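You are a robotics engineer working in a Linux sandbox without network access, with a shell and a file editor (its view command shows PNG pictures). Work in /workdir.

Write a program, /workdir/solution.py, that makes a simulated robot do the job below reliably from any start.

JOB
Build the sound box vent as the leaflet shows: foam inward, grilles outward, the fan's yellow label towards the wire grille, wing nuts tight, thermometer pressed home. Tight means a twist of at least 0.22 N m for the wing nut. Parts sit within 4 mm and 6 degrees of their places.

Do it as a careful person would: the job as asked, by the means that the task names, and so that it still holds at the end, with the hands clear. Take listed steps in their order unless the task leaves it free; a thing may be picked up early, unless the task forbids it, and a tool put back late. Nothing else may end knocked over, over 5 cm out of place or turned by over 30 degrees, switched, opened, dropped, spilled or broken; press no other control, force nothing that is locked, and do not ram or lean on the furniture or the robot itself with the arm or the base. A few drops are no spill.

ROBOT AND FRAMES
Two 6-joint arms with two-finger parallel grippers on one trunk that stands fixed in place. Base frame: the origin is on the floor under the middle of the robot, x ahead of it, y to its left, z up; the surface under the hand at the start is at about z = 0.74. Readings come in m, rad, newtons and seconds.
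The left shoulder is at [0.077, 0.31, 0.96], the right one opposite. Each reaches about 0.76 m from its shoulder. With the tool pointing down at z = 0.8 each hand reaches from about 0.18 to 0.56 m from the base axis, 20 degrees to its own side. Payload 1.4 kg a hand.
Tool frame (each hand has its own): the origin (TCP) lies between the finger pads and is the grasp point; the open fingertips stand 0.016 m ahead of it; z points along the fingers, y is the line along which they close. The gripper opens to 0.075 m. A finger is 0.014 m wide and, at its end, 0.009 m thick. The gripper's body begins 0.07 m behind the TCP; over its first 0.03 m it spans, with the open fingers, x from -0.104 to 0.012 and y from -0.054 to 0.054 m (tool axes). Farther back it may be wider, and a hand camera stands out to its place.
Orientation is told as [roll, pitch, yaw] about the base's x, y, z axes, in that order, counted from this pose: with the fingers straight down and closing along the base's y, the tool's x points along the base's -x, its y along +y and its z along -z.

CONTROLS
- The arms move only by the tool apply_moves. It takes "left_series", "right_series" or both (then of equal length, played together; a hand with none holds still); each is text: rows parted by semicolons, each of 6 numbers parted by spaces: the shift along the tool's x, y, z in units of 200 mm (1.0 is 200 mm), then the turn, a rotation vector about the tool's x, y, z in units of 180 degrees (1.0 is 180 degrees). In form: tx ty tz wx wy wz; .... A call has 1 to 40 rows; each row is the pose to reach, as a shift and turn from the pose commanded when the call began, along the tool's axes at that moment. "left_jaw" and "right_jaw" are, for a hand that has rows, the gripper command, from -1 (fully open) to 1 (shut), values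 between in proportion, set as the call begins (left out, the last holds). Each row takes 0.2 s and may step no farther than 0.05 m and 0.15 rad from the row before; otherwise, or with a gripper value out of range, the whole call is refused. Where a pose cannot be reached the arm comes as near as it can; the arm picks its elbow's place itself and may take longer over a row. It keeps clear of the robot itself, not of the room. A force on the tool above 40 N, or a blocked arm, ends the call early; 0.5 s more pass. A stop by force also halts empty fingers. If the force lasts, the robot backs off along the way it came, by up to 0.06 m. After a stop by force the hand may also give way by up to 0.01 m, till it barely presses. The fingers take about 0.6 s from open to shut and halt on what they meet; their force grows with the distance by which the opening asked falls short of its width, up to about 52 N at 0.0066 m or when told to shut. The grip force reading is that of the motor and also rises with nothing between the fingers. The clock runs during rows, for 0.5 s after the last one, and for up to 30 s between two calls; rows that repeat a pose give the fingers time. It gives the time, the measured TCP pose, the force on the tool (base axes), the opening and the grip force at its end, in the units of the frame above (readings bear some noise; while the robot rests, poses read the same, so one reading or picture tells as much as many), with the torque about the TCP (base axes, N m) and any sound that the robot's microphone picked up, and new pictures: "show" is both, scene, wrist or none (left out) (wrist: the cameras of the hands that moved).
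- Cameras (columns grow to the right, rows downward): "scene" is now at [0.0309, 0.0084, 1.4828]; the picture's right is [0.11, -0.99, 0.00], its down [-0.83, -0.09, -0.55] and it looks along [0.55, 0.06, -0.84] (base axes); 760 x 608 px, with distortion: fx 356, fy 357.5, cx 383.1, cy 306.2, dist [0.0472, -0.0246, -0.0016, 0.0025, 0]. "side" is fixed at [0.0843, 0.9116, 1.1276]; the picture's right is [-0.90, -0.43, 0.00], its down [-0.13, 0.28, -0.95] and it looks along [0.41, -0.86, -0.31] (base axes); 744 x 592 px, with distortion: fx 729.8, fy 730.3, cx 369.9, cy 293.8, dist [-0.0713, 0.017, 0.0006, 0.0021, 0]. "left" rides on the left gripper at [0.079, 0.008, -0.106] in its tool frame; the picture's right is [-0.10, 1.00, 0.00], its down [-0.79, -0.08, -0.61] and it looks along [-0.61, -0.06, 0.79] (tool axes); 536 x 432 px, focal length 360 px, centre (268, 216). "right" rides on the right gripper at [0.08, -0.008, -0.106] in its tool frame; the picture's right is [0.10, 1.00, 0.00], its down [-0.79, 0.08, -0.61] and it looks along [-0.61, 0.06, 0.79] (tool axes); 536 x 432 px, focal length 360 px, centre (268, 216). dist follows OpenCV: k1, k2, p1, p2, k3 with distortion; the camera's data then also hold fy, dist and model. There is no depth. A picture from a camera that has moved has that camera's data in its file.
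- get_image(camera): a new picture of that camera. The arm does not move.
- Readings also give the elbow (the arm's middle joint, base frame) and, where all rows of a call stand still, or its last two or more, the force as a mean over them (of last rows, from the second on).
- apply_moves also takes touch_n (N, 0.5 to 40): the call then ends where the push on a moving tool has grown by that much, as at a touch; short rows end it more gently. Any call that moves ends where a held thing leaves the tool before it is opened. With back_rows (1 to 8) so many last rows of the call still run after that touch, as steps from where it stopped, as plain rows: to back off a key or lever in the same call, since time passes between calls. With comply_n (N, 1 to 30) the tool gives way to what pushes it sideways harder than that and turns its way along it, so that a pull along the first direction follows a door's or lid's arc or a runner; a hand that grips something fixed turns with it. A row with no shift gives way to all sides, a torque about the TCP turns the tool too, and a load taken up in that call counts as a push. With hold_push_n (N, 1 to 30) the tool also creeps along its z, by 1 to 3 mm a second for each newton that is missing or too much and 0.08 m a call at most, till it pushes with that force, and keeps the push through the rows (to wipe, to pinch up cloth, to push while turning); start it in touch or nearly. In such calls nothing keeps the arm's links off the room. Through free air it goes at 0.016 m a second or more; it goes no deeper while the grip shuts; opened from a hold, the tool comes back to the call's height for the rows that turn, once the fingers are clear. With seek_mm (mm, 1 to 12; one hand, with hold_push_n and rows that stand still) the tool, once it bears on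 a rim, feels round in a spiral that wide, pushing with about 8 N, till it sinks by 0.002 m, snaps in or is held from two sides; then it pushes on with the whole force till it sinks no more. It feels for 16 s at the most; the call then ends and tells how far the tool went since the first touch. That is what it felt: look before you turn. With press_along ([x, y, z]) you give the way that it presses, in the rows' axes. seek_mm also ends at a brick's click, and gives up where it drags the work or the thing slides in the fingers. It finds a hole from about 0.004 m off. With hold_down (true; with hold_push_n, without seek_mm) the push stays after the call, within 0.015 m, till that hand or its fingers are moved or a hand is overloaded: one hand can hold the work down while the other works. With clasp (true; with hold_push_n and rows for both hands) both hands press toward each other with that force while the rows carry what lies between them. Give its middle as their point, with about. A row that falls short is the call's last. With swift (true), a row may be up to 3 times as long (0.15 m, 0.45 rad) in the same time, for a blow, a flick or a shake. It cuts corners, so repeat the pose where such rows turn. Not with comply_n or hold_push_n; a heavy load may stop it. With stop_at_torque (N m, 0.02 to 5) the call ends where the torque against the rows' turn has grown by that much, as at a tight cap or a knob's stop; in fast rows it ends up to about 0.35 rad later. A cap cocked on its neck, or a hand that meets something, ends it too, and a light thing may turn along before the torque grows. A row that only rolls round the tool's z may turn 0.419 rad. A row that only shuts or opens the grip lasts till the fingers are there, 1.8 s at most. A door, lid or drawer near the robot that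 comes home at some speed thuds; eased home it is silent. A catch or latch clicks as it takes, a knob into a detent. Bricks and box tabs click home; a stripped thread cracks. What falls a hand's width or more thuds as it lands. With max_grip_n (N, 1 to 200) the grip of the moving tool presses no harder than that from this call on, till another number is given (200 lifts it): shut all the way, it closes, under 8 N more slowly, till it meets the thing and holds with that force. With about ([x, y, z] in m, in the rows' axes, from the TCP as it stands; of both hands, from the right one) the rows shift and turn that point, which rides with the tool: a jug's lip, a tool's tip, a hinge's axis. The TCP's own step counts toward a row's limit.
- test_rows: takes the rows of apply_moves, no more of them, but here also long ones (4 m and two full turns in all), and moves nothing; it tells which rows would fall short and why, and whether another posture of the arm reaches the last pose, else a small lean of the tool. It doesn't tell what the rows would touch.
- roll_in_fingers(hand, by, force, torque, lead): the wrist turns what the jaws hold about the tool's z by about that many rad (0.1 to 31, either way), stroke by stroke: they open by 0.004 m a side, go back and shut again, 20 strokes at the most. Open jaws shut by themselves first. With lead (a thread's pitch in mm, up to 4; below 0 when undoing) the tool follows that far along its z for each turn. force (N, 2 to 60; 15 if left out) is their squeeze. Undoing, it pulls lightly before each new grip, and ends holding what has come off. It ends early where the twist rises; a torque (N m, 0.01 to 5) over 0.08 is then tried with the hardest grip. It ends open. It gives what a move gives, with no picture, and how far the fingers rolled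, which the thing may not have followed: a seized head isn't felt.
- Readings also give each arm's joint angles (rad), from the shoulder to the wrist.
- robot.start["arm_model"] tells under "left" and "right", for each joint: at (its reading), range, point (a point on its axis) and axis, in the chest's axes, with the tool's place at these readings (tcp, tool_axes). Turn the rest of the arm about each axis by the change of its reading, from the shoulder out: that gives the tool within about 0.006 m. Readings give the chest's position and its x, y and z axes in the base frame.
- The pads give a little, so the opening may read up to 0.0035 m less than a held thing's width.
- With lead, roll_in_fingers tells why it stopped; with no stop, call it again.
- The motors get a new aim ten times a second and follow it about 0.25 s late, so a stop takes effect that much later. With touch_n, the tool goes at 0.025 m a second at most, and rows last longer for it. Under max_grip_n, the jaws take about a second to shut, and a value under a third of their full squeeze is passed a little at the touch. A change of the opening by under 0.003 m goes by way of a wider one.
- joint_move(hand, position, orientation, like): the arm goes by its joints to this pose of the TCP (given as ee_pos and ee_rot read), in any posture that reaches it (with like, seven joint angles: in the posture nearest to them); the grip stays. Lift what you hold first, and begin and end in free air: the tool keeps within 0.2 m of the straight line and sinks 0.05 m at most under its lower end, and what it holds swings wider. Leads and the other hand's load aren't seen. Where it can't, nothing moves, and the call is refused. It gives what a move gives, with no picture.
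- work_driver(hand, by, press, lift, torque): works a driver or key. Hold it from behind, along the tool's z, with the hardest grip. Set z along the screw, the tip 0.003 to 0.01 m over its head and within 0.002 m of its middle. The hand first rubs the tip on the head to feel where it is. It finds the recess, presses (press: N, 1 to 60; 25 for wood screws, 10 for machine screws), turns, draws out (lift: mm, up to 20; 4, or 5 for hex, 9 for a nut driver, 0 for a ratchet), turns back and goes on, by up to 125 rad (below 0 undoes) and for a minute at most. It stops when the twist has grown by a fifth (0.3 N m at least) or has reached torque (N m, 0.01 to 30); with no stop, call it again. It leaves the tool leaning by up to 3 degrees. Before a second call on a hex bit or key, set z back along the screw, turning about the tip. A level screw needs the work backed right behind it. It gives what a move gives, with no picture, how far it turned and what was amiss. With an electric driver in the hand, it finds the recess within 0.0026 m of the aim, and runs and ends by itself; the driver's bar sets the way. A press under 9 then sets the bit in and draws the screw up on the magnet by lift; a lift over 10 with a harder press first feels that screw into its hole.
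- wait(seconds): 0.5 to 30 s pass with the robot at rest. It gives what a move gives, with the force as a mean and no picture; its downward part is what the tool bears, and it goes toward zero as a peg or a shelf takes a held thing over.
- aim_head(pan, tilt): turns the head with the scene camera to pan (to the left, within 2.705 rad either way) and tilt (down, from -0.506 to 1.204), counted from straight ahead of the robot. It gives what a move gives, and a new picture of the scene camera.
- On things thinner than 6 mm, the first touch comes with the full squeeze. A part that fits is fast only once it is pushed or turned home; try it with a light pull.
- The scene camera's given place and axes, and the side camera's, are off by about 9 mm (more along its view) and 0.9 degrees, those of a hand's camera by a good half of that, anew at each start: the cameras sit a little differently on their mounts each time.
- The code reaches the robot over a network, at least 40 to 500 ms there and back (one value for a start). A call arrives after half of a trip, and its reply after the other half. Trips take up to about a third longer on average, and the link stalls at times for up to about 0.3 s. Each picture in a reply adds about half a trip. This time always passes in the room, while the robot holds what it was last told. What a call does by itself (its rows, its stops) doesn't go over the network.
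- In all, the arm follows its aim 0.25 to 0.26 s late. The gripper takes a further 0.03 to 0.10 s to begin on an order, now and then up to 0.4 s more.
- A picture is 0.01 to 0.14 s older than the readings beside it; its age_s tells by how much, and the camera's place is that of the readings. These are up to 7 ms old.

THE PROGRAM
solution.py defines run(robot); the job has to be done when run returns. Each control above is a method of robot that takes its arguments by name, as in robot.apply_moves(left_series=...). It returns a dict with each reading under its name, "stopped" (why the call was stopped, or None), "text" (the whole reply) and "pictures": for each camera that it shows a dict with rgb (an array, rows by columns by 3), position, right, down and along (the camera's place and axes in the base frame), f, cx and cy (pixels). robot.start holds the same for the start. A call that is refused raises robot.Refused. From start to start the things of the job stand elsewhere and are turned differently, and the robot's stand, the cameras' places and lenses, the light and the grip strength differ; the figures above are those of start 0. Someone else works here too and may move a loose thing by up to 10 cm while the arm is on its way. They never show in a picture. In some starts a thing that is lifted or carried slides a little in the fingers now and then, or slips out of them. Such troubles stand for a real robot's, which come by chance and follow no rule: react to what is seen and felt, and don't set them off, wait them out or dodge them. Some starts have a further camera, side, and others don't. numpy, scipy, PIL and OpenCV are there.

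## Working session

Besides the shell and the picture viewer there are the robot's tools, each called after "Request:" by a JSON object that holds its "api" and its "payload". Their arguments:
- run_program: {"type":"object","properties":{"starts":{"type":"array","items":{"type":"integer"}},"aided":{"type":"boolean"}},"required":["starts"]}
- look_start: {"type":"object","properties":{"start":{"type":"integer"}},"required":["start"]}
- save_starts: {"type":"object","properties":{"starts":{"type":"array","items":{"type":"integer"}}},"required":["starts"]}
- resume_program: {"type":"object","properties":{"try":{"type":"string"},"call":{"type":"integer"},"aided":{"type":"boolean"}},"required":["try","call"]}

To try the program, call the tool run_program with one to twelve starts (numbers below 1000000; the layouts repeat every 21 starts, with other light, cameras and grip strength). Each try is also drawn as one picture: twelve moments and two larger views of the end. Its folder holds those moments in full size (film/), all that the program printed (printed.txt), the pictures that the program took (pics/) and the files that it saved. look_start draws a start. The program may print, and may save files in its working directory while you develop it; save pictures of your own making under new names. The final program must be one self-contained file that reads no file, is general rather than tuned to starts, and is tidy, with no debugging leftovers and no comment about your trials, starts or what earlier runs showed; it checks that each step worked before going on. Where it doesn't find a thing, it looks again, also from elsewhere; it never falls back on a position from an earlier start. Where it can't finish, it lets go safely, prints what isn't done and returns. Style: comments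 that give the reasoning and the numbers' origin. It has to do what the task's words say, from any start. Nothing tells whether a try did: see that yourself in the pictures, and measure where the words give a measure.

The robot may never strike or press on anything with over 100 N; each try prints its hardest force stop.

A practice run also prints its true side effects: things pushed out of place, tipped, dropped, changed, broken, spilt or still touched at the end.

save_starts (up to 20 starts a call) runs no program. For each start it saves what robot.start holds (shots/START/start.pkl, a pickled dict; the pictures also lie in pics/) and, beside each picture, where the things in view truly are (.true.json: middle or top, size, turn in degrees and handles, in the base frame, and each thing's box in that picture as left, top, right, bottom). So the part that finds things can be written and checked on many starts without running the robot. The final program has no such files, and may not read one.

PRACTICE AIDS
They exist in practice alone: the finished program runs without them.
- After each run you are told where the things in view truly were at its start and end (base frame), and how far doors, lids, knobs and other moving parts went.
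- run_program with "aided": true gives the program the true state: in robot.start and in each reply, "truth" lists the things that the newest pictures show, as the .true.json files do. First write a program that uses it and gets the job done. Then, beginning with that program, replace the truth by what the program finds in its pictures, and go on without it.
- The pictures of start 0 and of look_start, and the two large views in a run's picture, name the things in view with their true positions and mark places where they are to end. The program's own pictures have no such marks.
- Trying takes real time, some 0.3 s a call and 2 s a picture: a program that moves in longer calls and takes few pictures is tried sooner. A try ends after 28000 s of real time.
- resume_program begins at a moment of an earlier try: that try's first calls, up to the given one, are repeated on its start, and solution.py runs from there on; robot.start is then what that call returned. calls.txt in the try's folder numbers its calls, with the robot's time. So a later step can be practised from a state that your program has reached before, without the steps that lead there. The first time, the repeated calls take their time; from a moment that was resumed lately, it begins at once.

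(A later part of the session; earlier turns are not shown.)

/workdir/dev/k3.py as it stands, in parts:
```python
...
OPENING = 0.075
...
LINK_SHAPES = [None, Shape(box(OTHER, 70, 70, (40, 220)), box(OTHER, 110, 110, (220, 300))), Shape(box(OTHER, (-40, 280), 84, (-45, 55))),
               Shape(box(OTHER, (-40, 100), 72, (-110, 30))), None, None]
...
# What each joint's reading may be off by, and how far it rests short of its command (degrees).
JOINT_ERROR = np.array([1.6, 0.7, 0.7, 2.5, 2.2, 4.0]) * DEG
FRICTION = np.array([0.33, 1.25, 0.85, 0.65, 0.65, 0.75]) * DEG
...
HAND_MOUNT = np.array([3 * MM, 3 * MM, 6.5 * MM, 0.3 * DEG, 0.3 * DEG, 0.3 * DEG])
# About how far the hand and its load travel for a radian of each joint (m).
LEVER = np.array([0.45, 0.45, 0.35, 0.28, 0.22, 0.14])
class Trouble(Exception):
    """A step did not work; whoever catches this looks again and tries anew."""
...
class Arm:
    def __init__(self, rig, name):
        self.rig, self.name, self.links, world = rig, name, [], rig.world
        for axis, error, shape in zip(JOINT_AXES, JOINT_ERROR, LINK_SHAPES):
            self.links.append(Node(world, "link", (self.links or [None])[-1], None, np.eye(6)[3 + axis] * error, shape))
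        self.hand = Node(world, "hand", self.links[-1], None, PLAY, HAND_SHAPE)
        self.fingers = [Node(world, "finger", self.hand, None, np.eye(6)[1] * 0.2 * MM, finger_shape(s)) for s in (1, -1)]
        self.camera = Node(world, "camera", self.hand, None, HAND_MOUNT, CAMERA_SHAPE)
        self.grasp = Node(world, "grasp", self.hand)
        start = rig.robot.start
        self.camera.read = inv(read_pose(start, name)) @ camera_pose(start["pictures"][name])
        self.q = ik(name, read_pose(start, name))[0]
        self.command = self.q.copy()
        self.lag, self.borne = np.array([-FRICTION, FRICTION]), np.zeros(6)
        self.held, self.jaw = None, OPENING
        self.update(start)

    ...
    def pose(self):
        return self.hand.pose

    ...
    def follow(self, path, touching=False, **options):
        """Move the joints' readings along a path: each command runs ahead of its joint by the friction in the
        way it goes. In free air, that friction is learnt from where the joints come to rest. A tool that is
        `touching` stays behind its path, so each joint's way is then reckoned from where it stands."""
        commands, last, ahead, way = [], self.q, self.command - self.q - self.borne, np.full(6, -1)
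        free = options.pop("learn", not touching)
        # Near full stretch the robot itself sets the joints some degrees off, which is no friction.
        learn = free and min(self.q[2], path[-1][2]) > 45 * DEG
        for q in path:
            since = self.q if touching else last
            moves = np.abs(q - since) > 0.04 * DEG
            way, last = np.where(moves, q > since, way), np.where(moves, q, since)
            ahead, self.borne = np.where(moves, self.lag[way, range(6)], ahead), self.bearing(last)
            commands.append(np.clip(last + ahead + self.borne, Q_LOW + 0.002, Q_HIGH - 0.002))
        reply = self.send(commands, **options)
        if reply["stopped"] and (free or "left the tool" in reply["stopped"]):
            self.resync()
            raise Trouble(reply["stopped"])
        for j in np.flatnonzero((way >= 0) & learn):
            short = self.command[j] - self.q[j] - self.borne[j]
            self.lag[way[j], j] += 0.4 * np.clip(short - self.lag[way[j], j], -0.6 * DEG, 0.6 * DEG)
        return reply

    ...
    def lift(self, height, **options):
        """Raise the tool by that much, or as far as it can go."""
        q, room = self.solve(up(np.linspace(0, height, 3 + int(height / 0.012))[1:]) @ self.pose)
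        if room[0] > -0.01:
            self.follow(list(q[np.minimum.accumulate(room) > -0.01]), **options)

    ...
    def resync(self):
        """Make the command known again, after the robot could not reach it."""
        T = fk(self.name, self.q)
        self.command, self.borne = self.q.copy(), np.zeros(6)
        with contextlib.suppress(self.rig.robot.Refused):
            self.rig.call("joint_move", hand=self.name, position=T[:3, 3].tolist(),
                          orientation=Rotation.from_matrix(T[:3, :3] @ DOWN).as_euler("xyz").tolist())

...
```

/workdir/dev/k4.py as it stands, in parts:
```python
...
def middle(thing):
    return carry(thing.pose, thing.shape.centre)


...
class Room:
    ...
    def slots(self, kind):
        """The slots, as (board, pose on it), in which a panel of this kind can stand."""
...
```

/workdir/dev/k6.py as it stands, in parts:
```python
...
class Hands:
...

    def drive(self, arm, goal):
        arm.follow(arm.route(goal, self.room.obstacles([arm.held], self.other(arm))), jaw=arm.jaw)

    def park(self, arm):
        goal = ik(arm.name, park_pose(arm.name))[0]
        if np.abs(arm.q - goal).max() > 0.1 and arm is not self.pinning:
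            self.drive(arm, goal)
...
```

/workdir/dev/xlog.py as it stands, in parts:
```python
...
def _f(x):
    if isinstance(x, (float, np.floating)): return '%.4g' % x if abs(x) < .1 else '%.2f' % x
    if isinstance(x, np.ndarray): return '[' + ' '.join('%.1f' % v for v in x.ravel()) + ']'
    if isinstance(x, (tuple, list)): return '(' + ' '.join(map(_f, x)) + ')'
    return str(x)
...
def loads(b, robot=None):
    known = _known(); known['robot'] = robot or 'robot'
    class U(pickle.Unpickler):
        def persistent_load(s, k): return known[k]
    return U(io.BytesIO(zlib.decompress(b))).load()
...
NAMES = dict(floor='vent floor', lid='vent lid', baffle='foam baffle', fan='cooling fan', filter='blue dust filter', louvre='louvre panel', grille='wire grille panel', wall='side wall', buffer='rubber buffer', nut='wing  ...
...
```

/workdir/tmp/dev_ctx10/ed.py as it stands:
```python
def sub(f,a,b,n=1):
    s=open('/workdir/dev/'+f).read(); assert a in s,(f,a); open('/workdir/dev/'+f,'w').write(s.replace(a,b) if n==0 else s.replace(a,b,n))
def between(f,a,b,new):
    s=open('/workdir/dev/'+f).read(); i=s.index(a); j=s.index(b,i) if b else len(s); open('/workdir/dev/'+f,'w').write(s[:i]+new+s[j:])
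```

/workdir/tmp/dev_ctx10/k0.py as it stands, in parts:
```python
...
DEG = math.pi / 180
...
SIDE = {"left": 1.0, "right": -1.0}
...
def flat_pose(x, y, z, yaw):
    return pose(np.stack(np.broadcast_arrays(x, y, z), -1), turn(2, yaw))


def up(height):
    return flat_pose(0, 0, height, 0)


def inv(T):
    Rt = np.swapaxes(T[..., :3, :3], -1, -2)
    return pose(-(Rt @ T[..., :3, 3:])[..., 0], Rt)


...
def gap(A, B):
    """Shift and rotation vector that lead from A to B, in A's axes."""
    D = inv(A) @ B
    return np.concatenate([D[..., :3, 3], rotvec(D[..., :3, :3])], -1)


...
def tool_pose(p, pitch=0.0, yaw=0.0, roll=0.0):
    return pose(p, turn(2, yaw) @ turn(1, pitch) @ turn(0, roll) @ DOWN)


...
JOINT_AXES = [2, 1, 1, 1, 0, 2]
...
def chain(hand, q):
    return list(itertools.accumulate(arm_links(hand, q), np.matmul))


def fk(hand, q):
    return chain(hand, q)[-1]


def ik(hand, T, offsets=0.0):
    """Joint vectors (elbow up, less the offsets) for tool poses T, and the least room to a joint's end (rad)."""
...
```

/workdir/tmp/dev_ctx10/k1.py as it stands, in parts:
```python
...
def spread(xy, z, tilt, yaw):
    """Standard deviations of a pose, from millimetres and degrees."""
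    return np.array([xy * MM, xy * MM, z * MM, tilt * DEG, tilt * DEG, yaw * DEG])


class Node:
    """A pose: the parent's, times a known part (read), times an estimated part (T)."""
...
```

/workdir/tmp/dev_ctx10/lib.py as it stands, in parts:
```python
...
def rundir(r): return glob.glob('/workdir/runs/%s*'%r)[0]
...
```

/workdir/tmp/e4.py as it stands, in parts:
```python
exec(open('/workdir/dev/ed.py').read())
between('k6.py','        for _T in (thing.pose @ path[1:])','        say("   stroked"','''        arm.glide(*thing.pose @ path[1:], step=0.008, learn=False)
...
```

```bash
cd /workdir; export OMP_NUM_THREADS=1 OPENBLAS_NUM_THREADS=1; python - <<'E'
import pickle,glob
L=pickle.load(open('runs/030_start220/log.pkl','rb'))
for n,name,k,o in L:
    if name=='get_image':
        for t in o['truth']: print(t['name'],t['centre'],t['yaw'])
        break
E
ls runs | tr '\n' ' '; ls shots/220 shots 2>/dev/null | head -5; ls runs/030_start220 | grep -v snap; sed -n 1,400p dev/k1.py | grep -n "class Node" -A75 | cut -c1-170
```

```text
vent floor [0.408, 0.112, 0.807] -92.0
side wall [0.51, 0.497, 0.797] 0.0
side wall [0.51, 0.442, 0.797] 0.0
foam baffle [0.405, 0.382, 0.797] 0.0
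foam baffle [0.431, 0.572, 0.788] -13.0
foam baffle [0.781, 0.354, 0.788] 19.0
louvre panel [0.392, 0.323, 0.797] 0.0
wire grille panel [0.628, 0.323, 0.797] 0.0
blue dust filter [0.51, 0.325, 0.797] 0.0
cooling fan [0.547, -0.162, 0.818] 10.0
vent lid [0.66, 0.121, 0.755] -90.0
rubber buffer [0.396, -0.146, 0.782] -80.0
rubber buffer [0.406, -0.2, 0.782] -80.0
rubber buffer [0.416, -0.254, 0.782] -80.0
rubber buffer [0.426, -0.308, 0.782] -80.0
wing nut [0.455, -0.135, 0.787] 10.0
004_start0 005_start0 006_start13 006_start3 007_start4 008_start42 008_start43 008_start44 008_start45 008_start46 008_start47 008_start48 008_start49 008_start50 008_start51 008_start52 009_start47 010_start42 010_start47 011_start47 012_start47 013_start49 014_start45 014_start49 015_start42 016_start24 016_start34 017_start24 018_start24 018_start34 019_start63 019_start64 019_start65 019_start68 019_start70 019_start71 019_start76 019_start82 020_start45 020_start55 021_start85 021_start87 022_start87 022_start98 023_start108 023_start119 024_start108 025_start133 025_start138 026_start156 026_start159 027_start148 027_start159 028_start174 028_start180 029_start199 029_start201 030_start216 030_start220 031_start220 shots:
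0
1
10
11
calls.txt
film
film.png
log.pkl
out.txt
pics
printed.txt
solution.py
99:class Node:
100-    """A pose: the parent's, times a known part (read), times an estimated part (T)."""
101-
102-    def __init__(self, world, name, parent=None, T=None, sigma=None, shape=None):
103-        self.world, self.name, self.shape, self.read = world, name, shape, np.eye(4)
104-        self.slots = np.arange(6) + len(world.cov)
105-        world.cov = np.pad(world.cov, (0, 6))
106-        world.nodes.append(self)
107-        self.put(parent, np.eye(4) if T is None else T, np.zeros(6) if sigma is None else sigma)
108-
109-    def put(self, parent, T, sigma, level=False):
110-        self.parent, self.T = parent, np.array(T)
111-        self.world.cov[self.slots, :] = self.world.cov[:, self.slots] = 0
112-        self.loosen(sigma, level)
113-
114-    def loosen(self, sigma, level=False):
115-        """Add doubt, along the node's own axes or (level) along the base's."""
116-        R = np.kron(np.eye(2), self.pose[:3, :3].T if level else np.eye(3)) * sigma
117-        self.world.cov[np.ix_(self.slots, self.slots)] += R @ R.T
118-
119-    def fade(self, keep, sigma):
120-        """Forget part of an error that comes and goes, such as play in the gears."""
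121-        self.T = nudge(keep * gap(np.eye(4), self.T))
122-        self.world.cov[self.slots, :] *= keep
123-        self.world.cov[:, self.slots] *= keep
124-        self.loosen(sigma * math.sqrt(1 - keep ** 2))
125-
126-    def hang(self, parent, sigma):
127-        """Make the node ride with another parent, where it stands now."""
128-        self.put(parent, inv(parent.pose) @ self.pose if parent else self.pose, sigma)
129-
130-    @property
131-    def pose(self):
132-        return (self.parent.pose if self.parent else np.eye(4)) @ self.read @ self.T
133-
134-    @property
135-    def line(self):
136-        return [self] + (self.parent.line if self.parent else [])
137-
138-
139-# The logarithms of red and of blue over green on the table, as a mean over many cameras.
140-TABLE_RATIOS = np.array([-0.27, -0.2])
141-
142-
143-def soft(x):
144-    return 0.5 + 0.5 * np.tanh(x / 2)
145-
146-
147-class Picture:
148-    """A picture, its camera's node and, for each pixel, how well it suits each material."""
149-
150-    def __init__(self, data, camera):
151-        self.camera, self.rgb = camera, cv2.GaussianBlur(data["rgb"].astype(np.float32), (0, 0), 0.6)
152-        self.f = np.array([data["f"], data.get("fy", data["f"])])
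153-        self.c = np.array([data["cx"], data["cy"]]) - 0.5
154-        self.dist = np.array(data.get("dist", np.zeros(5)))
155-        self.size = np.array(self.rgb.shape[1::-1])
156-        # Ratios of the colour channels tell the materials apart at any brightness; the limits lie midway between
157-        # the materials' mean ratios. The green table shows each camera's colour cast and each picture's exposure.
158-        logs = np.log(self.rgb + 8)
159-        bright, ratios = logs.mean(2), logs[..., ::2] - logs[..., 1:2]
160-        table = (ratios < [-0.14, -0.05]).all(2) & (bright > 4) & (self.rgb[..., 1] < 245)
161-        casts = camera.world.casts.setdefault(camera, [])
162-        if table.sum() > 4000:
163-            casts.append(np.median(ratios[table], 0) - TABLE_RATIOS)
164-        red, blue = np.moveaxis(ratios - np.median(casts or [[0, 0]], 0), 2, 0).astype(np.float32)
165-        exposure = np.percentile(np.append(bright[table], np.full(500, math.log(115))), 75)
166-        suits = np.ones(red.shape + (OTHER + 1,), np.float32)
167-        suits[..., GREEN] = soft((-0.13 - red) / 0.025) * soft((0.02 - blue) / 0.03)
168-        suits[..., BLUE] = soft((-red - 0.12) / 0.03) * soft((blue - 0.15) / 0.03)
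169-        suits[..., YELLOW] = soft((-blue - 0.75) / 0.07)
170-        # Wood pales as it nears glare; in the shade its light tints what is grey, so some tints suit both.
171-        glare = soft((self.rgb[..., 0] - 248) / 2)
172-        wood, suits[..., WOOD] = (soft((red - blue - limit + 0.1 * glare) / 0.028) * soft((red + 0.03) / 0.025) * (1 - suits[..., YELLOW])
173-                                  for limit in (np.interp(bright, np.log([70, 150]), [0.29, 0.2]), np.interp(bright, np.log([45, 70]), [0.26, 0.18])))
174-        grey = np.clip(1 - suits[..., [GREEN, BLUE, YELLOW]].sum(2) - wood, 0, 1)
```

```bash
cd /workdir; export OMP_NUM_THREADS=1 OPENBLAS_NUM_THREADS=1; cat > tmp/f4.py <<'E'
exec(open('/workdir/dev/lib.py').read())
import re
from scipy.optimize import least_squares
for r in sys.argv[1:]:
    d=rundir(r); txt=open(d+'/out.txt').read(); L=pickle.load(open(d+'/log.pkl','rb'))
    tr=next((o['truth'] for n,name,k,o in L if name=='get_image' and 'truth' in o),None)
    if not tr: continue
    good=[(int(m.group(3)),m.group(1),float(m.group(2))) for m in re.finditer(r'glance (\w+) \S+ (\S+) .*\n\s+@(\d+)',txt)]
    rows=[]; al=[]
    for n,h,sh in good:
        if sh<0.6: continue
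        try: cam,data,b=pickle.load(open(f'{d}/snap_{n:03d}.pkl','rb')); job=loads(b); arm=job.arms[h]
        except Exception as e: continue
        A=[];B=[]
        for kind in ('wall','grille','louvre','filter','buffer','nut'):
            for t in job.room.things[kind]:
                if t.parent and t.parent.name in('rack','tray'):
                    c=middle(t); tt=[x for x in tr if NAMES[kind] in x['name']]
                    if tt: x=min(tt,key=lambda x:np.linalg.norm(x['centre']-c)); A.append(c[:2]);B.append(x['centre'][:2])
        A=np.array(A);B=np.array(B)
        if len(A)<8 or np.ptp(A[:,1])<.4: continue
        a=A-A.mean(0);b=B-B.mean(0); th=math.atan2((a[:,0]*b[:,1]-a[:,1]*b[:,0]).sum(),(a*b).sum())
        W=flat_pose(*B.mean(0),0,th)@flat_pose(*-A.mean(0),0,0); al.append([*(B.mean(0)-A.mean(0))*1e3,th/DEG])
        if arm.held and arm.held.name=='lid': continue
        rows.append((h,arm.q,W@arm.pose))
    first=L[0][3]
    for h in ('left','right'):
        R=[x for x in rows if x[0]==h]
        if len(R)<7: continue
        q=np.array([x[1] for x in R]); T=np.array([x[2] for x in R])
        M=lambda p,q: pose(p[6:]*1e-3)@fk(h,q+p[:6]*DEG)
        def res(p):
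            d=gap(M(p,q),T); return np.r_[(d[:,:3]*1e3/2).ravel(),(d[:,3:]/DEG/.4).ravel(),p/[3,1,1,4,4,4,20,20,20]]
        s=least_squares(res,np.zeros(9)); dd=gap(M(s.x,q),T)
        qp=ik(h,tool_pose([0.38,0.3*SIDE[h],0.85]))[0]
        print(r,h,len(R),'off',_f(s.x[:6]),'root',_f(s.x[6:]),'res',_f(dd[:,:3].std(0)*1e3),'tcp err at work',_f((M(s.x,qp)-fk(h,qp))[:3,3]*1e3),'align',_f(np.mean(al,0)))
E
time python tmp/f4.py 030_start220 030_start216 028_start174 028_start180 027_start159 027_start148 026_start156 026_start159 025_start133 025_start138 024_start108 023_start108 023_start119 022_start87 022_start98 021_start85 021_start87 020_start45 020_start55 2>&1 | cut -c1-230
```

```text
030_start220 left 16 off [-1.1 -0.7 -1.1 -4.2 0.6 2.0] root [-22.6 33.4 -6.4] res [3.1 5.5 2.9] tcp err at work [2.7 26.9 -1.3] align [-0.1 22.6 -0.8]
030_start216 left 21 off [-0.0 -0.3 0.1 -0.7 -0.2 -1.2] root [-3.4 28.9 -2.9] res [4.6 3.5 2.2] tcp err at work [-0.3 29.2 -2.4] align [-9.2 25.8 -0.1]
030_start216 right 10 off [-1.1 0.4 -1.2 2.4 -2.2 5.4] root [-0.8 44.2 -4.6] res [2.2 2.4 1.5] tcp err at work [-4.5 27.6 -0.8] align [-9.2 25.8 -0.1]
028_start174 left 15 off [0.0 -0.3 0.7 -1.0 -0.2 -1.2] root [-1.9 26.4 -0.0] res [1.3 1.3 1.3] tcp err at work [-1.2 26.9 -1.4] align [-0.2 24.3 0.0]
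028_start180 right 12 off [1.1 -0.5 0.3 -2.9 -1.2 1.2] root [-7.4 21.1 0.1] res [1.7 1.6 1.2] tcp err at work [3.9 22.9 -0.2] align [14.7 14.8 -0.5]
027_start159 right 10 off [-0.2 0.9 -0.5 -2.7 -0.8 3.0] root [-21.0 34.6 7.2] res [4.8 8.2 2.8] tcp err at work [-8.4 28.9 2.0] align [-9.3 4.0 -1.6]
027_start148 left 23 off [-0.3 0.2 -0.4 0.3 0.4 -1.8] root [-0.1 29.6 -1.3] res [2.1 1.8 1.6] tcp err at work [0.8 30.6 -0.8] align [4.9 31.1 -0.3]
027_start148 right 12 off [0.7 -1.2 0.2 3.0 -2.4 2.4] root [9.6 32.2 -9.0] res [2.0 1.2 1.6] tcp err at work [-1.8 27.2 -0.8] align [4.9 31.1 -0.3]
026_start156 left 18 off [0.3 0.5 0.2 0.5 -0.7 1.7] root [3.0 29.8 1.8] res [1.8 1.6 2.0] tcp err at work [-1.1 27.9 -1.0] align [2.6 25.3 -0.2]
026_start156 right 31 off [-0.3 0.6 0.2 -0.6 1.7 -1.3] root [0.3 24.6 3.5] res [2.0 3.1 1.5] tcp err at work [0.8 28.8 -0.4] align [2.6 25.3 -0.2]
025_start133 left 23 off [0.6 0.1 0.5 3.7 -0.1 -0.1] root [16.8 24.2 -0.7] res [2.7 2.6 2.2] tcp err at work [-2.1 27.5 0.6] align [5.2 25.3 -0.3]
025_start133 right 8 off [-0.6 0.7 -0.2 -3.3 2.6 0.2] root [-11.1 21.9 4.4] res [2.7 2.7 1.6] tcp err at work [2.6 25.5 -0.6] align [5.2 25.3 -0.3]
025_start138 left 16 off [0.3 0.6 -0.6 -3.3 1.5 1.2] root [-20.8 23.5 5.6] res [1.7 2.1 2.2] tcp err at work [-5.0 28.5 1.9] align [-7.6 31.0 1.4]
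025_start138 right 31 off [1.2 0.1 -0.2 -3.1 -1.2 1.0] root [-10.5 19.2 2.5] res [1.4 1.3 0.7] tcp err at work [3.9 22.1 0.6] align [-7.6 31.0 1.4]
023_start108 left 32 off [0.0 -0.2 -1.1 -2.3 -0.6 -5.9] root [-14.5 26.8 -3.6] res [3.4 3.5 1.3] tcp err at work [2.4 29.7 -0.4] align [-14.6 15.3 -1.8]
023_start119 left 36 off [-0.5 0.7 -0.9 3.1 1.4 1.9] root [9.6 30.4 -1.5] res [3.4 3.7 1.8] tcp err at work [1.1 30.2 0.5] align [5.6 27.8 -0.4]
023_start119 right 11 off [0.2 1.2 -1.5 -0.7 -1.3 -0.3] root [-9.4 31.0 2.7] res [3.0 3.5 1.2] tcp err at work [0.3 28.5 1.0] align [5.6 27.8 -0.4]
022_start87 left 26 off [0.4 0.2 -1.1 -3.0 -0.7 -6.2] root [-16.8 24.5 -0.5] res [3.2 2.8 1.0] tcp err at work [2.4 29.4 0.2] align [-16.8 23.2 -0.0]
022_start98 left 24 off [-0.8 0.4 0.6 1.9 1.4 1.9] root [12.0 31.7 3.0] res [3.2 3.2 1.7] tcp err at work [-0.4 29.8 0.8] align [3.6 34.0 0.0]
021_start85 left 19 off [-0.2 0.1 0.3 -0.3 0.0 -1.5] root [0.2 26.6 2.4] res [1.1 0.9 1.7] tcp err at work [-0.3 26.6 1.0] align [0.2 29.7 0.7]
021_start85 right 10 off [0.9 -0.4 0.4 1.9 -2.7 2.0] root [5.9 26.5 -1.7] res [1.4 1.1 1.1] tcp err at work [-3.4 22.0 0.8] align [0.2 29.7 0.7]
021_start87 left 14 off [0.4 0.1 -0.3 -3.6 -0.7 -6.2] root [-15.5 21.3 2.8] res [1.5 1.2 1.0] tcp err at work [1.7 26.3 0.9] align [-15.4 21.0 0.3]
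020_start45 left 16 off [0.7 0.4 -1.4 -2.6 -0.7 -6.5] root [-17.1 25.6 -0.6] res [1.3 2.5 0.7] tcp err at work [1.8 32.4 0.1] align [-5.5 28.4 -0.3]
020_start55 left 15 off [0.7 -0.1 0.6 2.2 1.7 -3.4] root [6.1 17.6 -1.0] res [1.8 1.5 2.2] tcp err at work [-6.6 28.7 -0.3] align [-6.3 25.2 0.6]
real	0m14.822s
user	0m10.446s
sys	0m0.995s
```

```bash
cd /workdir; export OMP_NUM_THREADS=1 OPENBLAS_NUM_THREADS=1; sed -i "s/'filter','buffer','nut')/'filter','buffer')/; s/len(A)<8/len(A)<5/" tmp/f4.py
python - <<'E'
s=open('/workdir/tmp/f4.py').read()
s=s.replace("for r in sys.argv[1:]:","ALL=[]\nfor r in sys.argv[1:]:").replace("        print(r,h,len(R)","        ALL.append((r,h,q,T,s.x))\n        0 and print(r,h,len(R)")
s+="pickle.dump(ALL,open('/workdir/tmp/f4.pkl','wb'))\n"
open('/workdir/tmp/f4.py','w').write(s)
E
python tmp/f4.py 030_start220 030_start216 028_start174 028_start180 027_start159 027_start148 026_start156 026_start159 025_start133 025_start138 024_start108 023_start108 023_start119 022_start87 022_start98 021_start85 021_start87 020_start45 020_start55
cat > tmp/f5.py <<'E'
exec(open('/workdir/dev/lib.py').read())
from scipy.optimize import least_squares
A=pickle.load(open('/workdir/tmp/f4.pkl','rb'))
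P=np.array([a[4] for a in A]); print('rms of params',np.sqrt((P**2).mean(0)),'mean',P.mean(0))
def err(x):
    return np.array([((pose(p[6:]*1e-3)@fk(h,(q:=ik(h,tool_pose([x[0],x[1]*SIDE[h],x[2]],x[3],x[4]*SIDE[h]))[0])+p[:6]*DEG))-fk(h,q))[:3,3]*1e3 for r,h,_,_,p in A])
for x in ([.38,.3,.85,0,0],[.3,.5,.98,0,0],[.35,.15,.8,0,0],[.4,.2,.8,0,0],[.45,.3,.8,0,0]): e=err(x); print(x,e.mean(0),e.std(0))
s=least_squares(lambda x: np.r_[err(x).ravel(),(x-[.38,.3,.85,0,0])*[20,20,20,10,5]],[.38,.3,.85,0,0]); print(s.x,err(s.x).mean(0),err(s.x).std(0))
E
python tmp/f5.py; grep -n "offsets\|\.links\|chain(\|arm_links" dev/k[1-9].py dev/mock.py | cut -c1-190
```

```text
rms of params [ 0.56  0.54  0.42  2.67  1.36  3.13 12.56  4.69  3.77] mean [ 0.12  0.12 -0.13 -0.74 -0.2  -0.51 -4.53 -0.07  0.52]
[0.38, 0.3, 0.85, 0, 0] [-0.78  0.41  0.06] [2.5  2.17 1.06]
[0.3, 0.5, 0.98, 0, 0] [-2.14  1.09  0.46] [3.52 6.96 1.44]
[0.35, 0.15, 0.8, 0, 0] [-0.63 -0.04 -0.1 ] [2.29 5.94 1.  ]
[0.4, 0.2, 0.8, 0, 0] [-0.65  0.2  -0.12] [2.34 4.01 0.86]
[0.45, 0.3, 0.8, 0, 0] [-0.89  0.56 -0.09] [2.75 1.97 0.92]
[ 0.44  0.31  0.97  0.   -0.21] [-0.57  0.5   0.06] [2.07 1.99 1.03]
dev/k1.py:328:    offsets = np.arange(-2 * reach - 4, 2 * reach + 5) / 2
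dev/k1.py:329:    line = s["pixel"][:, None] + offsets[:, None] * s["across"][:, None]
dev/k1.py:346:    place = offsets[5:-5] + 0.25 * (a - c) / np.minimum(a - 2 * b + c, -1e-6)
dev/k3.py:84:        self.rig, self.name, self.links, world = rig, name, [], rig.world
dev/k3.py:86:            self.links.append(Node(world, "link", (self.links or [None])[-1], None, np.eye(6)[3 + axis] * error, shape))
dev/k3.py:87:        self.hand = Node(world, "hand", self.links[-1], None, PLAY, HAND_SHAPE)
dev/k3.py:106:        for node, T in zip(self.links + [self.hand], arm_links(self.name, q)):
dev/k3.py:116:    def offsets(self):
dev/k3.py:117:        return np.array([rotvec(link.T[:3, :3])[axis] for link, axis in zip(self.links, JOINT_AXES)])
dev/k3.py:128:        links = chain(self.name, q + self.offsets)
dev/k3.py:135:        return ik(self.name, T @ inv(self.hand.T), self.offsets)
dev/k3.py:144:        links = chain(self.name, q + self.offsets)
dev/k3.py:158:        tools, layers, stuck = fk(self.name, line + self.offsets) @ self.hand.T, [line], False
dev/k6.py:56:        own = arm.links + arm.fingers + [arm.hand, arm.camera]
dev/mock.py:15:    for node,T in zip(arm.links+[arm.hand],arm_links(arm.name,arm.q)): node.read=T
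```

```bash
cd /workdir; export OMP_NUM_THREADS=1 OPENBLAS_NUM_THREADS=1; cat tmp/exp1.py | head -40; cut -c1-200 runs/031_start220/out.txt | head -60; cat dev/mock.py | cut -c1-240
```

```text
def run(robot):
    R = Logged(robot); job = Job(R); arm = job.arms['left']; out = []
    def rep(tag, r=None):
        C, T = fk('left', arm.command), fk('left', arm.q)
        print('%-14s' % tag, 'cmd', (arm.command[1:4] / DEG).round(1), 'q-cmd', ((arm.q - arm.command)[1:4] / DEG).round(1), 'xyz', ((T - C)[:3, 3] * 1e3).round(0), (r or {}).get('stopped') or '', 'reach' in (r or {}).get('text', ''), R.t)
    def at(q3, z=0.93, pitch=65):
        rs = np.linspace(0.55, 0.76, 2000); az = 35 * DEG
        T = tool_pose(np.stack([0.06 + rs * math.cos(az), 0.3 + rs * math.sin(az), z + 0 * rs], 1), -pitch * DEG * np.ones(len(rs)), az * np.ones(len(rs)))
        q = ik('left', T)[0]; return q[np.abs(q[:, 2] - q3 * DEG).argmin()]
    def go(tag, q, n):
        rep(tag, arm.follow(list(np.linspace(arm.q, q, n + 1)[1:]), learn=False))
    arm.follow([ik('left', up(0.05) @ arm.pose)[0], at(70, 1.05), at(70)], learn=False); rep('start')
    for q3, n in ((50, 6), (40, 4), (30, 4), (25, 3), (20, 3)):
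        go('out %d' % q3, at(q3), n)
        go(' up', at(q3, 0.95), 3); go(' down', at(q3), 3)
    go('back 40', at(40), 8); go('fast 19', at(19), 2); go(' up', at(19, 0.95), 3); go(' down', at(19), 3)
    go('back 40', at(40), 8); go('slow 19', at(19), 14); go(' up', at(19, 0.95), 8)
    rep(' still', arm.send([arm.command] * 2)); rep(' still', arm.send([arm.command] * 2))
    arm.resync(); rep('resync'); go(' up', at(19, 0.95), 3)
    go('back 40', at(40), 8); arm.resync(); rep('resync')
    rep('glide', arm.glide(fk('left', at(20)), learn=False))
    go('back 40', at(40), 8); go('fast 19', at(19), 2); go('back 70', at(70, 1.0), 8)
   !! 17 stopped stopped in row 8 (left hand): the arm was blocked; the commanded pose is now the measured one
   !! 21 stopped stopped in row 8 (left hand): the arm was blocked; the commanded pose is now the measured one
   !! 22 stopped stopped in row 14 (left hand): the arm was blocked; the commanded pose is now the measured one
   !! 28 stopped stopped in row 8 (left hand): the arm was blocked; the commanded pose is now the measured one
   !! 30 stopped stopped in row 3 (left hand): the arm was blocked; the commanded pose is now the measured one
   !! 33 stopped stopped in row 9 (left hand): the arm was blocked; the commanded pose is now the measured one
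# kinematic dry run of the whole job on true layouts: python mock.py verbose layouts...
exec(open('/workdir/dev/lib.py').read()); exec(open('/workdir/dev/truth.py').read())
V=int(sys.argv[1]); _s=say; L=[]
def say(*a):
    if V>1 or 'TROUBLE' in a[0] or V and ('plan' in a[0] or 'meeting' in a[0] or 'elbow' in a[0]): _s(*a)
import types
def tell(*a): pass
MODE="full"
class R:
    n=0
    def __init__(s,l): s.start=pickle.load(open(f'/workdir/shots/{l}/start.pkl','rb'))
def setq(arm,q,w=None):
    arm.q=np.array(q); arm.command=arm.q.copy()
    if w is not None: arm.width=w
    for node,T in zip(arm.links+[arm.hand],arm_links(arm.name,arm.q)): node.read=T
    for node,side in zip(arm.fingers,(1,-1)): node.read=pose([0,side*arm.width/2,0])
def follow(arm,path,learn=True,jaw=None,**o):
    R.n+=1; R.rows+=len(path)+4
    if jaw is not None: arm.jaw=jaw
    setq(arm,path[-1],jaw if jaw else None if jaw is None else arm.want); return {'stopped':0,'t':0,arm.name+'_wrist_torque':[0,0,1]}
Arm.follow=follow; Arm.relax=lambda a:0
def set_jaw(a,w,**o): a.jaw=w; setq(a,a.q,w or a.want); R.n+=1; R.rows+=6
Arm.set_jaw=set_jaw
_close=Hands.close
def close(s,arm,thing,grip,force=200): arm.want=grip.width; _close(s,arm,thing,grip,force); L.append(thing.name[:3]+arm.name[0].upper())
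Hands.close=close
Hands.review=Job.inspect=lambda s:0; Hands.glance=lambda s,*a: types.SimpleNamespace(share=1); Hands.confirm=lambda s,*a: True; Hands.overview=lambda s: None
_find=Room.find; Room.find=lambda s,*a: 3; fit=lambda *a,**k: 1; hunt=lambda *a,**k: 1; World.note=(); Node.share=1
def locate(s,thing,seats=()):
    thing.sure=True
    arm=s.arms["left" if middle(thing)[1] > 0 else "right"]; s.view(arm,middle(thing),min(0.19 + thing.shape.radius, 0.32))
Hands.locate=locate
TRIES=2; SEED=int(os.environ.get('SEED',0)); ONLY=eval(os.environ.get('ONLY','None'))
TH={0:(.385,-.407,3,None),1:(.432,-.422,0,None),2:(.507,-.584,0,None),3:(.555,-.283,1,None),4:(.556,-.447,0,None),5:(.65,-.27,0,None),6:(.685,-.185,0,90),7:(.5,-.58,0,None),8:(.75,-.29,0,90),9:(.55,-.295,0,-90),
 10:(.685,-.19,0,None),11:(.635,-.128,0,0),12:(.64,-.56,0,-90),13:(.342,-.305,1,None),16:(.65,-.23,0,-90),18:(.378,-.55,0,None),19:(.74,-.103,0,180),20:(.383,-.39,0,None)}
def build(l):
    job=Job(R(l)); job.seated={}; job.winders=[]; room=job.room; D=layout(l)
    pic=Picture(job.rig.robot.start['pictures']['scene'],job.rig.head); job.rig.head.read=camera_pose(job.rig.robot.start['pictures']['scene']); room.find_table(pic)
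    for a in job.arms.values(): setq(a,ik(a.name,park_pose(a.name))[0]); a.camera.T=np.eye(4)
    def P(t,z): return flat_pose(*t['centre'][:2],z,t['yaw']*DEG)
    rack=room.add('rack',None,P(D['blue dust filter'][0],.758)); b=np.array([t['centre'] for t in D['rubber buffer']]); c=b.mean(0); d=b[b[:,1].argmax()]-b[b[:,1].argmin()]
    tray=room.add('tray',None,flat_pose(*c[:2],.778,math.atan2(d[1],d[0])-math.pi/2)@pose([.075,0,0]))
    for board,C in((rack,RACKED),(tray,ON_TRAY)):
        for n,pl in C.items():
            for at in pl: room.add(n,board,place(*at))
    job.floor=room.add('floor',None,P(D['vent floor'][0],.758)); job.lid=room.add('lid',None,P(D['vent lid'][0],.74))
    room.add('leaflet',None,flat_pose(job.lid.pose[0,3]+.115,job.lid.pose[1,3]+.07,.74,0)@pose(R=turn(1,LEAFLET_LEAN)))
    for n,k in(('fan','cooling fan'),('baffle','foam baffle')):
        for t in D[k]:
            T=P(t,0)@pose(R=turn(0,t['tilt']*DEG))@pose(R=turn(2,math.pi*(n=='fan'))); T[:3,3]=t['centre']-T[:3,:3]@SHAPES[n].centre; room.add(n,None,T)
    rnd=np.random.default_rng(l+SEED); at=TH.get(l) or (*(tray.pose@pose([[.17,.06,0],[0,-.17,0],[.21,0,0]][l%3]))[:2,3],0,None)
    for k in range(400):
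        T=flat_pose(0,0,0,rnd.uniform(0,7) if at[3] is None else (at[3]+rnd.normal()*25)*DEG)@attitudes('thermometer')[at[2] or SEED%2]; T[:2,3]+=at[:2]-carry(T,SHAPES['thermometer'].centre)[:2]+rnd.normal(size=2)*(.002+k*.0002)
        if clearance(boxes([(up(.004)@T[None],SHAPES['thermometer'])]),room.obstacles())[0]>-.001: break
    room.add('thermometer',None,T)
    return job
_meet=Planner.meeting
def meeting(s,goals):
    r=_meet(s,goals)
    if not r and V>1:
        for seat in [None]+goals[:2]:
            print('   why',s.thing.name,(seat.pose if seat else s.thing.pose)[:3,3],[[(int(np.isfinite(s.costs(a,seat,e)).sum())) for e in(0,1)] for a in s.arms])
        pass
    return r
class Stop(Exception): pass
Planner.meeting=meeting
_rake=Hands.rake
def rake(s,t): L.append('RAKE'); _rake(s,t)
Hands.rake=rake; _su=Hands.stand_up
def su(s,t):
    r=_su(s,t)
    if r: L.append('STAND'); t.put(None,flat_pose(.43,s.floor.pose[1,3]-.175,.752,0),np.zeros(6))
    return r
Hands.stand_up=su; Job.read_wings=lambda s,w: w.note(SEATED); _ho=Hands.hand_over
def ho(s,*a): L.append('OVER'); _ho(s,*a)
Hands.hand_over=ho
_bring=Hands.bring
def tele(s,thing,goals,finish=None): thing.put(goals[0].parent,goals[0].T,SEATED); thing.sure=True
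def upto(l,n):
    job=build(l); Hands.bring=tele
    for k,(_,step) in list(enumerate(job.steps()))[2:n]:
        if k==12: tele(job,job.lid,[Seat(job.floor,place(0,0,0,TALL))])
        elif k>16: job.room.things['nut'][(k-17)%4].put(job.floor,place(*STUDS[(k-17)%4],0,102),SEATED)
        elif k==2:
            try: step()
            except Trouble as e: print('drag',e)
        else: step()
    Hands.bring=_bring; return job
if __name__=='__main__' and len(sys.argv)>2:
  for l in map(int,sys.argv[2:]):
    R.n=R.rows=0; job=upto(l,ONLY[0] if ONLY else 0); L.clear(); t=time.time(); bad=[]
    for k,(_,step) in list(enumerate(job.steps()))[ONLY[0] if ONLY else 1:ONLY[1] if ONLY else None]:
        saved=job.world.save()
        try: step()
        except (Trouble,Stop,IndexError) as e:
            bad.append((k,str(e)))
            for a in job.arms.values(): a.held=None; setq(a,ik(a.name,park_pose(a.name))[0])
            if 2<k<17:
                job.world.restore(saved); Hands.bring=tele
                tele(job,job.lid,[Seat(job.floor,place(0,0,0,TALL))]) if k==12 else step()
                Hands.bring=_bring
    print(l,' '.join(L),bad,'calls',R.n,'rows',R.rows,'cpu %.0f'%(time.time()-t),flush=True)
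```

```bash
cd /workdir; cut -c1-150 runs/031_start220/printed.txt | head -24
```

```text
start          cmd [49.7 69.1 -4.1] q-cmd [-1.   0.1  2.3] xyz [-5. -3.  2.]  False 4.8
out 50         cmd [60.4 49.1  6.5] q-cmd [-1.4  0.9 -1. ] xyz [-3.  6. 14.]  False 6.7
 up            cmd [55.5 49.1  8.9] q-cmd [ 1.9  0.8 -1.3] xyz [ -0.   2. -25.]  False 8.1
 down          cmd [60.4 49.1  5.2] q-cmd [-1.2 -0.1  2. ] xyz [-7.  3.  8.]  False 9.6
out 40         cmd [65.6 39.1 11.3] q-cmd [-1.9  1.9 -1.5] xyz [-1.  2. 12.]  False 11.2
 up            cmd [60.8 39.2 13.6] q-cmd [ 2.1  1.  -1.3] xyz [ -3.   5. -29.]  False 12.5
 down          cmd [65.6 39.1 10. ] q-cmd [-1.5  0.7  1.1] xyz [-3. -2.  9.]  False 13.9
out 30         cmd [70.7 29.1 16.2] q-cmd [-1.6  1.6 -0.5] xyz [-3.  2.  9.]  False 15.6
 up            cmd [65.9 29.2 18.5] q-cmd [ 1.7 -1.8 -0.3] xyz [ 0.  7. -6.]  False 17.1
 down          cmd [70.7 30.8 14.9] q-cmd [-2.1  1.8  0.4] xyz [-1. -5. 10.]  False 18.6
out 25         cmd [73.2 24.2 18.7] q-cmd [-0.1  0.7  1. ] xyz [-7.  3. -8.]  False 20.0
 up            cmd [68.5 25.8 21. ] q-cmd [-0.3  2.  -2.3] xyz [ 1.  3. -5.]  False 21.4
 down          cmd [73.2 24.2 17.4] q-cmd [-1.9 -0.5  1. ] xyz [-1.  1. 23.]  False 22.8
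out 20         cmd [75.8 19.1 21.2] q-cmd [-0.2  0.6  0.3] xyz [-5.  4. -4.]  False 24.1
 up            cmd [71.  20.7 23.5] q-cmd [ 2.2  0.1 -0.6] xyz [  1.  -0. -26.]  False 25.5
 down          cmd [75.8 19.1 19.9] q-cmd [ 0.7 -0.8  2. ] xyz [-5. -0. -9.]  False 26.9
back 40        cmd [61.7 43.1  8. ] q-cmd [0. 0. 0.] xyz [0. 0. 0.] stopped in row 8 (left hand): the arm was blocked; the commanded pose is now the m
fast 19        cmd [76.2 18.2 21.7] q-cmd [ 0.4 -0.1  0.3] xyz [-2.  2. -5.]  False 31.0
 up            cmd [71.5 19.8 24. ] q-cmd [ 0.3  5.3 -1.1] xyz [ -7.  -3. -40.]  False 32.6
 down          cmd [76.2 18.2 20.4] q-cmd [-1.2  2.9  0.8] xyz [ -6.  -3. -11.]  False 34.1
back 40        cmd [62.7 43.6  8.8] q-cmd [0. 0. 0.] xyz [0. 0. 0.] stopped in row 8 (left hand): the arm was blocked; the commanded pose is now the m
slow 19        cmd [75.1 16.2 20.5] q-cmd [0. 0. 0.] xyz [0. 0. 0.] stopped in row 14 (left hand): the arm was blocked; the commanded pose is now the 
 up            cmd [71.5 19.8 24. ] q-cmd [ 1.9 -1.1  0.7] xyz [ -2.   2. -17.]  False 43.5
 still         cmd [71.5 19.8 24. ] q-cmd [ 1.9 -2.9  2.8] xyz [ -4.   1. -10.]  False 44.7
```

```bash
cd /workdir; export OMP_NUM_THREADS=1 OPENBLAS_NUM_THREADS=1; python - <<'E'
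import pickle,numpy as np
np.set_printoptions(precision=2,suppress=True)
D=pickle.load(open('tmp/f2.pkl','rb')); R=[x for r in D.values() for x in r if x['held']!='lid']
q=np.degrees([x['q'] for x in R]); d=np.degrees([x['cmd']-x['q'] for x in R])
for lo,hi in ((-30,5),(5,15),(15,25),(25,35),(35,45),(45,55),(55,80)):
    m=(q[:,1]>=lo)&(q[:,1]<hi); print(lo,hi,m.sum(),[ (np.median(d[m,j][d[m,j]<0]).round(2) if (d[m,j]<0).any() else None,np.median(d[m,j][d[m,j]>0]).round(2) if (d[m,j]>0).any() else None) for j in (1,2,3)])
E
```

```text
-30 5 1 [(np.float64(-0.96), None), (None, np.float64(0.87)), (np.float64(-0.87), None)]
5 15 19 [(np.float64(-1.01), np.float64(0.87)), (np.float64(-0.94), np.float64(0.48)), (np.float64(-1.12), np.float64(0.85))]
15 25 16 [(np.float64(-1.16), np.float64(1.02)), (np.float64(-1.12), np.float64(0.42)), (np.float64(-1.07), np.float64(0.67))]
25 35 59 [(np.float64(-1.44), np.float64(1.16)), (np.float64(-1.09), np.float64(0.54)), (np.float64(-0.91), np.float64(0.88))]
35 45 54 [(np.float64(-1.39), np.float64(1.1)), (np.float64(-1.03), np.float64(0.66)), (np.float64(-0.66), np.float64(0.64))]
45 55 84 [(np.float64(-1.48), np.float64(1.27)), (np.float64(-1.07), np.float64(0.47)), (np.float64(-0.81), np.float64(0.78))]
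55 80 41 [(np.float64(-1.44), np.float64(1.16)), (np.float64(-0.93), np.float64(0.91)), (np.float64(-1.42), np.float64(0.86))]
```

```bash
cd /workdir; export OMP_NUM_THREADS=1 OPENBLAS_NUM_THREADS=1; cp -r dev tmp/dev_ctx11; python - <<'E'
exec(open('/workdir/dev/ed.py').read())
sub('k3.py','JOINT_ERROR = np.array([1.6, 0.7, 0.7, 2.5, 2.2, 4.0]) * DEG','JOINT_ERROR = np.array([0.9, 0.8, 0.8, 3.0, 2.0, 4.0]) * DEG')
sub('k3.py','''        self.rig, self.name, self.links, world = rig, name, [], rig.world
        for axis, error, shape in zip(JOINT_AXES, JOINT_ERROR, LINK_SHAPES):
            self.links.append(Node(world, "link", (self.links or [None])[-1], None, np.eye(6)[3 + axis] * error, shape))
''','''        self.rig, self.name, self.links, world = rig, name, [], rig.world
        self.root = Node(world, "link", None, None, spread(3, 1.5, 0, 0))
        # The readings are true to about 2 mm for a tool that points down in the middle of its range. So each joint's
        # error comes with a shift of the whole arm that cancels it there; a level tool may lie 25 mm short.
        middle = chain(name, ik(name, tool_pose([0.42, 0.31 * SIDE[name], 0.9]))[0])
        for axis, error, shape, T in zip(JOINT_AXES, JOINT_ERROR, LINK_SHAPES, middle):
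            self.links.append(link := Node(world, "link", (self.links or [self.root])[-1], shape=shape))
            effect = np.zeros(len(world.cov))
            effect[link.slots[3 + axis]], effect[self.root.slots[:3]] = 1, np.cross(T[:3, axis], T[:3, 3] - middle[-1][:3, 3])
            world.cov += error ** 2 * np.outer(effect, effect)
''')
sub('k3.py','''    @property
    def laden(self):''','''    def chain(self, q):
        """Where the links, and at last the tool, truly are at these joint readings."""
        *links, tool = (self.root.T @ T for T in chain(self.name, q + self.offsets))
        return *links, tool @ self.hand.T

    @property
    def laden(self):''')
sub('k3.py','''        links = chain(self.name, q + self.offsets)
        load = (links[-1] @ self.hand.T @ inv(self.pose) @ self.held.pose)[:3, 3]''','''        links = self.chain(q)
        load = (links[-1] @ inv(self.pose) @ self.held.pose)[:3, 3]''')
sub('k3.py','return ik(self.name, T @ inv(self.hand.T), self.offsets)','return ik(self.name, inv(self.root.T) @ T @ inv(self.hand.T), self.offsets)')
sub('k3.py','''        links = chain(self.name, q + self.offsets)
        T = links[-1] @ self.hand.T
''','''        *links, T = self.chain(q)
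''')
sub('k3.py','fk(self.name, line + self.offsets) @ self.hand.T, [line], False','self.chain(line)[-1], [line], False')
sub('k3.py','path[-1][2]) > 45 * DEG','path[-1][2]) > STRETCHED')
sub('k3.py','''# About how far the hand''','''# With the elbow straighter than this, the robot sets its joints some degrees off, and the tool up to 40 mm.
STRETCHED = 30 * DEG
# About how far the hand''')
sub('k3.py','''        # Near full stretch the robot itself sets the joints some degrees off, which is no friction.
''','')
sub('k3.py','''        if reply["stopped"] and (free or "left the tool" in reply["stopped"]):
            self.resync()
            raise Trouble(reply["stopped"])''','''        if reply["stopped"] and (free or "left the tool" in reply["stopped"]):
            self.adrift = True
            raise Trouble(reply["stopped"])''')
sub('k3.py','''        self.held, self.jaw = None, OPENING
''','''        self.held, self.jaw, self.adrift = None, OPENING, False
''')
sub('k3.py','''        """Make the command known again, after the robot could not reach it."""
        T = fk(self.name, self.q)
        self.command, self.borne = self.q.copy(), np.zeros(6)''','''        """Make the command known again, after a stop or where the robot could not reach it."""
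        T = fk(self.name, self.q)
        self.command, self.borne, self.adrift = self.q.copy(), np.zeros(6), False''')
sub('k6.py','''    def drive(self, arm, goal):
''','''    def drive(self, arm, goal):
        if arm.adrift:
            # Finding the command again may lower the hand by 20 mm, so that is done higher up.
            arm.lift(0.04 * (arm.pose[2, 3] < 0.95), learn=False)
            arm.resync()
''')
E
grep -n "def spread" -A4 dev/k1.py; grep -n "def fit" -A75 dev/k1.py | cut -c1-200
```

```text
94:def spread(xy, z, tilt, yaw):
95-    """Standard deviations of a pose, from millimetres and degrees."""
96-    return np.array([xy * MM, xy * MM, z * MM, tilt * DEG, tilt * DEG, yaw * DEG])
97-
98-
365:def fit(world, picture, things, least=0.0, spacing=7, tries=48):
366-    """Match the things' edges to the picture and update the belief. Returns the share of the outline
367-    that was found; if that is under `least`, the belief stays as it was."""
368-    before = [node.T for node in world.nodes]
369-    values, vectors = np.linalg.eigh(world.cov)
370-    L = vectors[:, values > 1e-14] * np.sqrt(values[values > 1e-14])
371-    state, share = np.zeros(L.shape[1]), 0.0
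372-    for stage in range(3):
373-        s = world.outline(picture, things, spacing)
374-        if s["length"].sum() < 30:
375-            share = 0.0
376-            break
377-        # Only the few directions that this picture depends on are searched.
378-        U, gains, V = np.linalg.svd(world.slopes(picture, s) @ L, full_matrices=False)
379-        V = V[gains > 0.05 * math.sqrt(len(U)) / 4]
380-        A = U[:, :len(V)] * gains[:len(V)]
381-        z0 = V @ state
382-        sigma = np.sqrt((A ** 2).sum(1).mean())
383-        reach = int(np.clip(2.5 * sigma + 4, 6, 45 if stage == 0 else 10 if stage == 1 else 6))
384-        places, strength = edge_peaks(picture, s, reach)
385-        places = places + (A @ z0)[:, None]
386-        # Points of one edge share their errors (0.5 px of blur, 0.25 mm of shape), so long edges count less.
387-        run = np.bincount(s["edge"], s["length"])[s["edge"]]
388-        noise = 0.5 ** 2 + (0.25 * MM * picture.f[0] / s["depth"]) ** 2
389-        worth = s["plain"] * s["length"] / np.sqrt(12 * np.maximum(run, 12))
390-        if stage == 0:
391-            z = world.random.normal(size=(tries, len(V))) * np.linspace(0, 1.4, tries)[:, None]
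392-            wide = np.geomspace(np.clip(sigma / 2, 1.5, 9), 1.2, 12)
393-        else:
394-            z, wide = z0[None], np.geomspace(2.5 if stage == 1 else 1.3, 1.0, 6)
395-        z, found, trust = settle(A, places, strength, worth / noise, z, wide)
396-        best = np.argmax(np.log(found + 0.12) @ worth - 0.5 * (z ** 2).sum(1))
397-        change = V.T @ z[best] - state
398-        world.shift(L @ change)
399-        state += change
400-        share = np.average(found[best], weights=s["plain"] * s["length"]) * (state @ state < 25 + 2 * len(V))
401-        world.last = dict(s, found=found[best], off=np.take_along_axis(places - (A @ z[best])[:, None], np.argmax(strength * np.exp(-0.5 * ((places - (A @ z[best])[:, None]) / 1.5) ** 2), 1)[:, No
402-    if share <= least:
403-        for node, T in zip(world.nodes, before):
404-            node.T = T
405-        return share
406-    B = L @ V.T
407-    world.cov -= B @ (np.eye(len(V)) - np.linalg.inv((A.T * trust[best]) @ A + np.eye(len(V)))) @ B.T
408-    return share
409-
410-
411-def backdrop(world, picture, thing, poses):
412-    """Depth, and the log-likelihood of each pixel without the thing, where it may show at these poses."""
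413-    middle = carry(inv(picture.camera.pose), carry(poses, thing.shape.centre))
414-    reach = thing.shape.radius * picture.f[0] / np.maximum(middle[:, 2:], 0.08) * 1.5
415-    low = np.clip((picture.pixels(middle) - reach).min(0), 0, picture.size - 4).astype(int)
416-    high = np.clip((picture.pixels(middle) + reach).max(0), low + 3, picture.size).astype(int)
417-    step = int(max(1, math.sqrt(np.prod(high - low) / 15000)))
418-    grid = np.stack(np.meshgrid(*(np.arange(a, b, step) + (step - 1) / 2 for a, b in zip(low, high))), -1)
419-    hidden = [node for node in world.nodes if thing in node.line]
420-    depth, _, material, _ = world.cast(picture.camera.pose[:3, 3], picture.rays(grid.reshape(-1, 2)), hidden)
421-    depth, material = (np.kron(v.reshape(grid.shape[:2]), np.ones((step, step), int))[:high[1] - low[1], :high[0] - low[0]]
422-                       for v in (depth, material))
423-    window = np.s_[low[1]:high[1], low[0]:high[0]]
424-    maps = np.zeros((2,) + picture.rgb.shape[:2], np.float32)
425-    suit = np.take_along_axis(picture.suits[window], material[..., None], 2)[..., 0]
426-    maps[0][window], maps[1][window] = depth, np.log(0.1 + np.where(material == OTHER, picture.unknown[window], suit))
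427-    return maps
428-
429-
430-def likeness(picture, shape, poses, maps, thin=1):
431-    """For each pose: how much better the picture is explained with the shape there (summed over its
432-    pixels), how many pixels of it should show, and the share of them that suit their material."""
433-    points, normals, material, area = (v[::thin] for v in shape.spots)
434-    points, normals = points.astype(np.float32), normals.astype(np.float32)
435-    result = []
436-    for first in range(0, len(poses), 2000):
437-        T = (inv(picture.camera.pose) @ poses[first:first + 2000]).astype(np.float32)
438-        X = carry(T, points)
439-        facing = -(carry(inv(T), np.zeros(3)) @ -normals.T + (points * normals).sum(1))
440-        which, spot = np.nonzero((facing > 0) & (X[..., 2] > 0.03))
```

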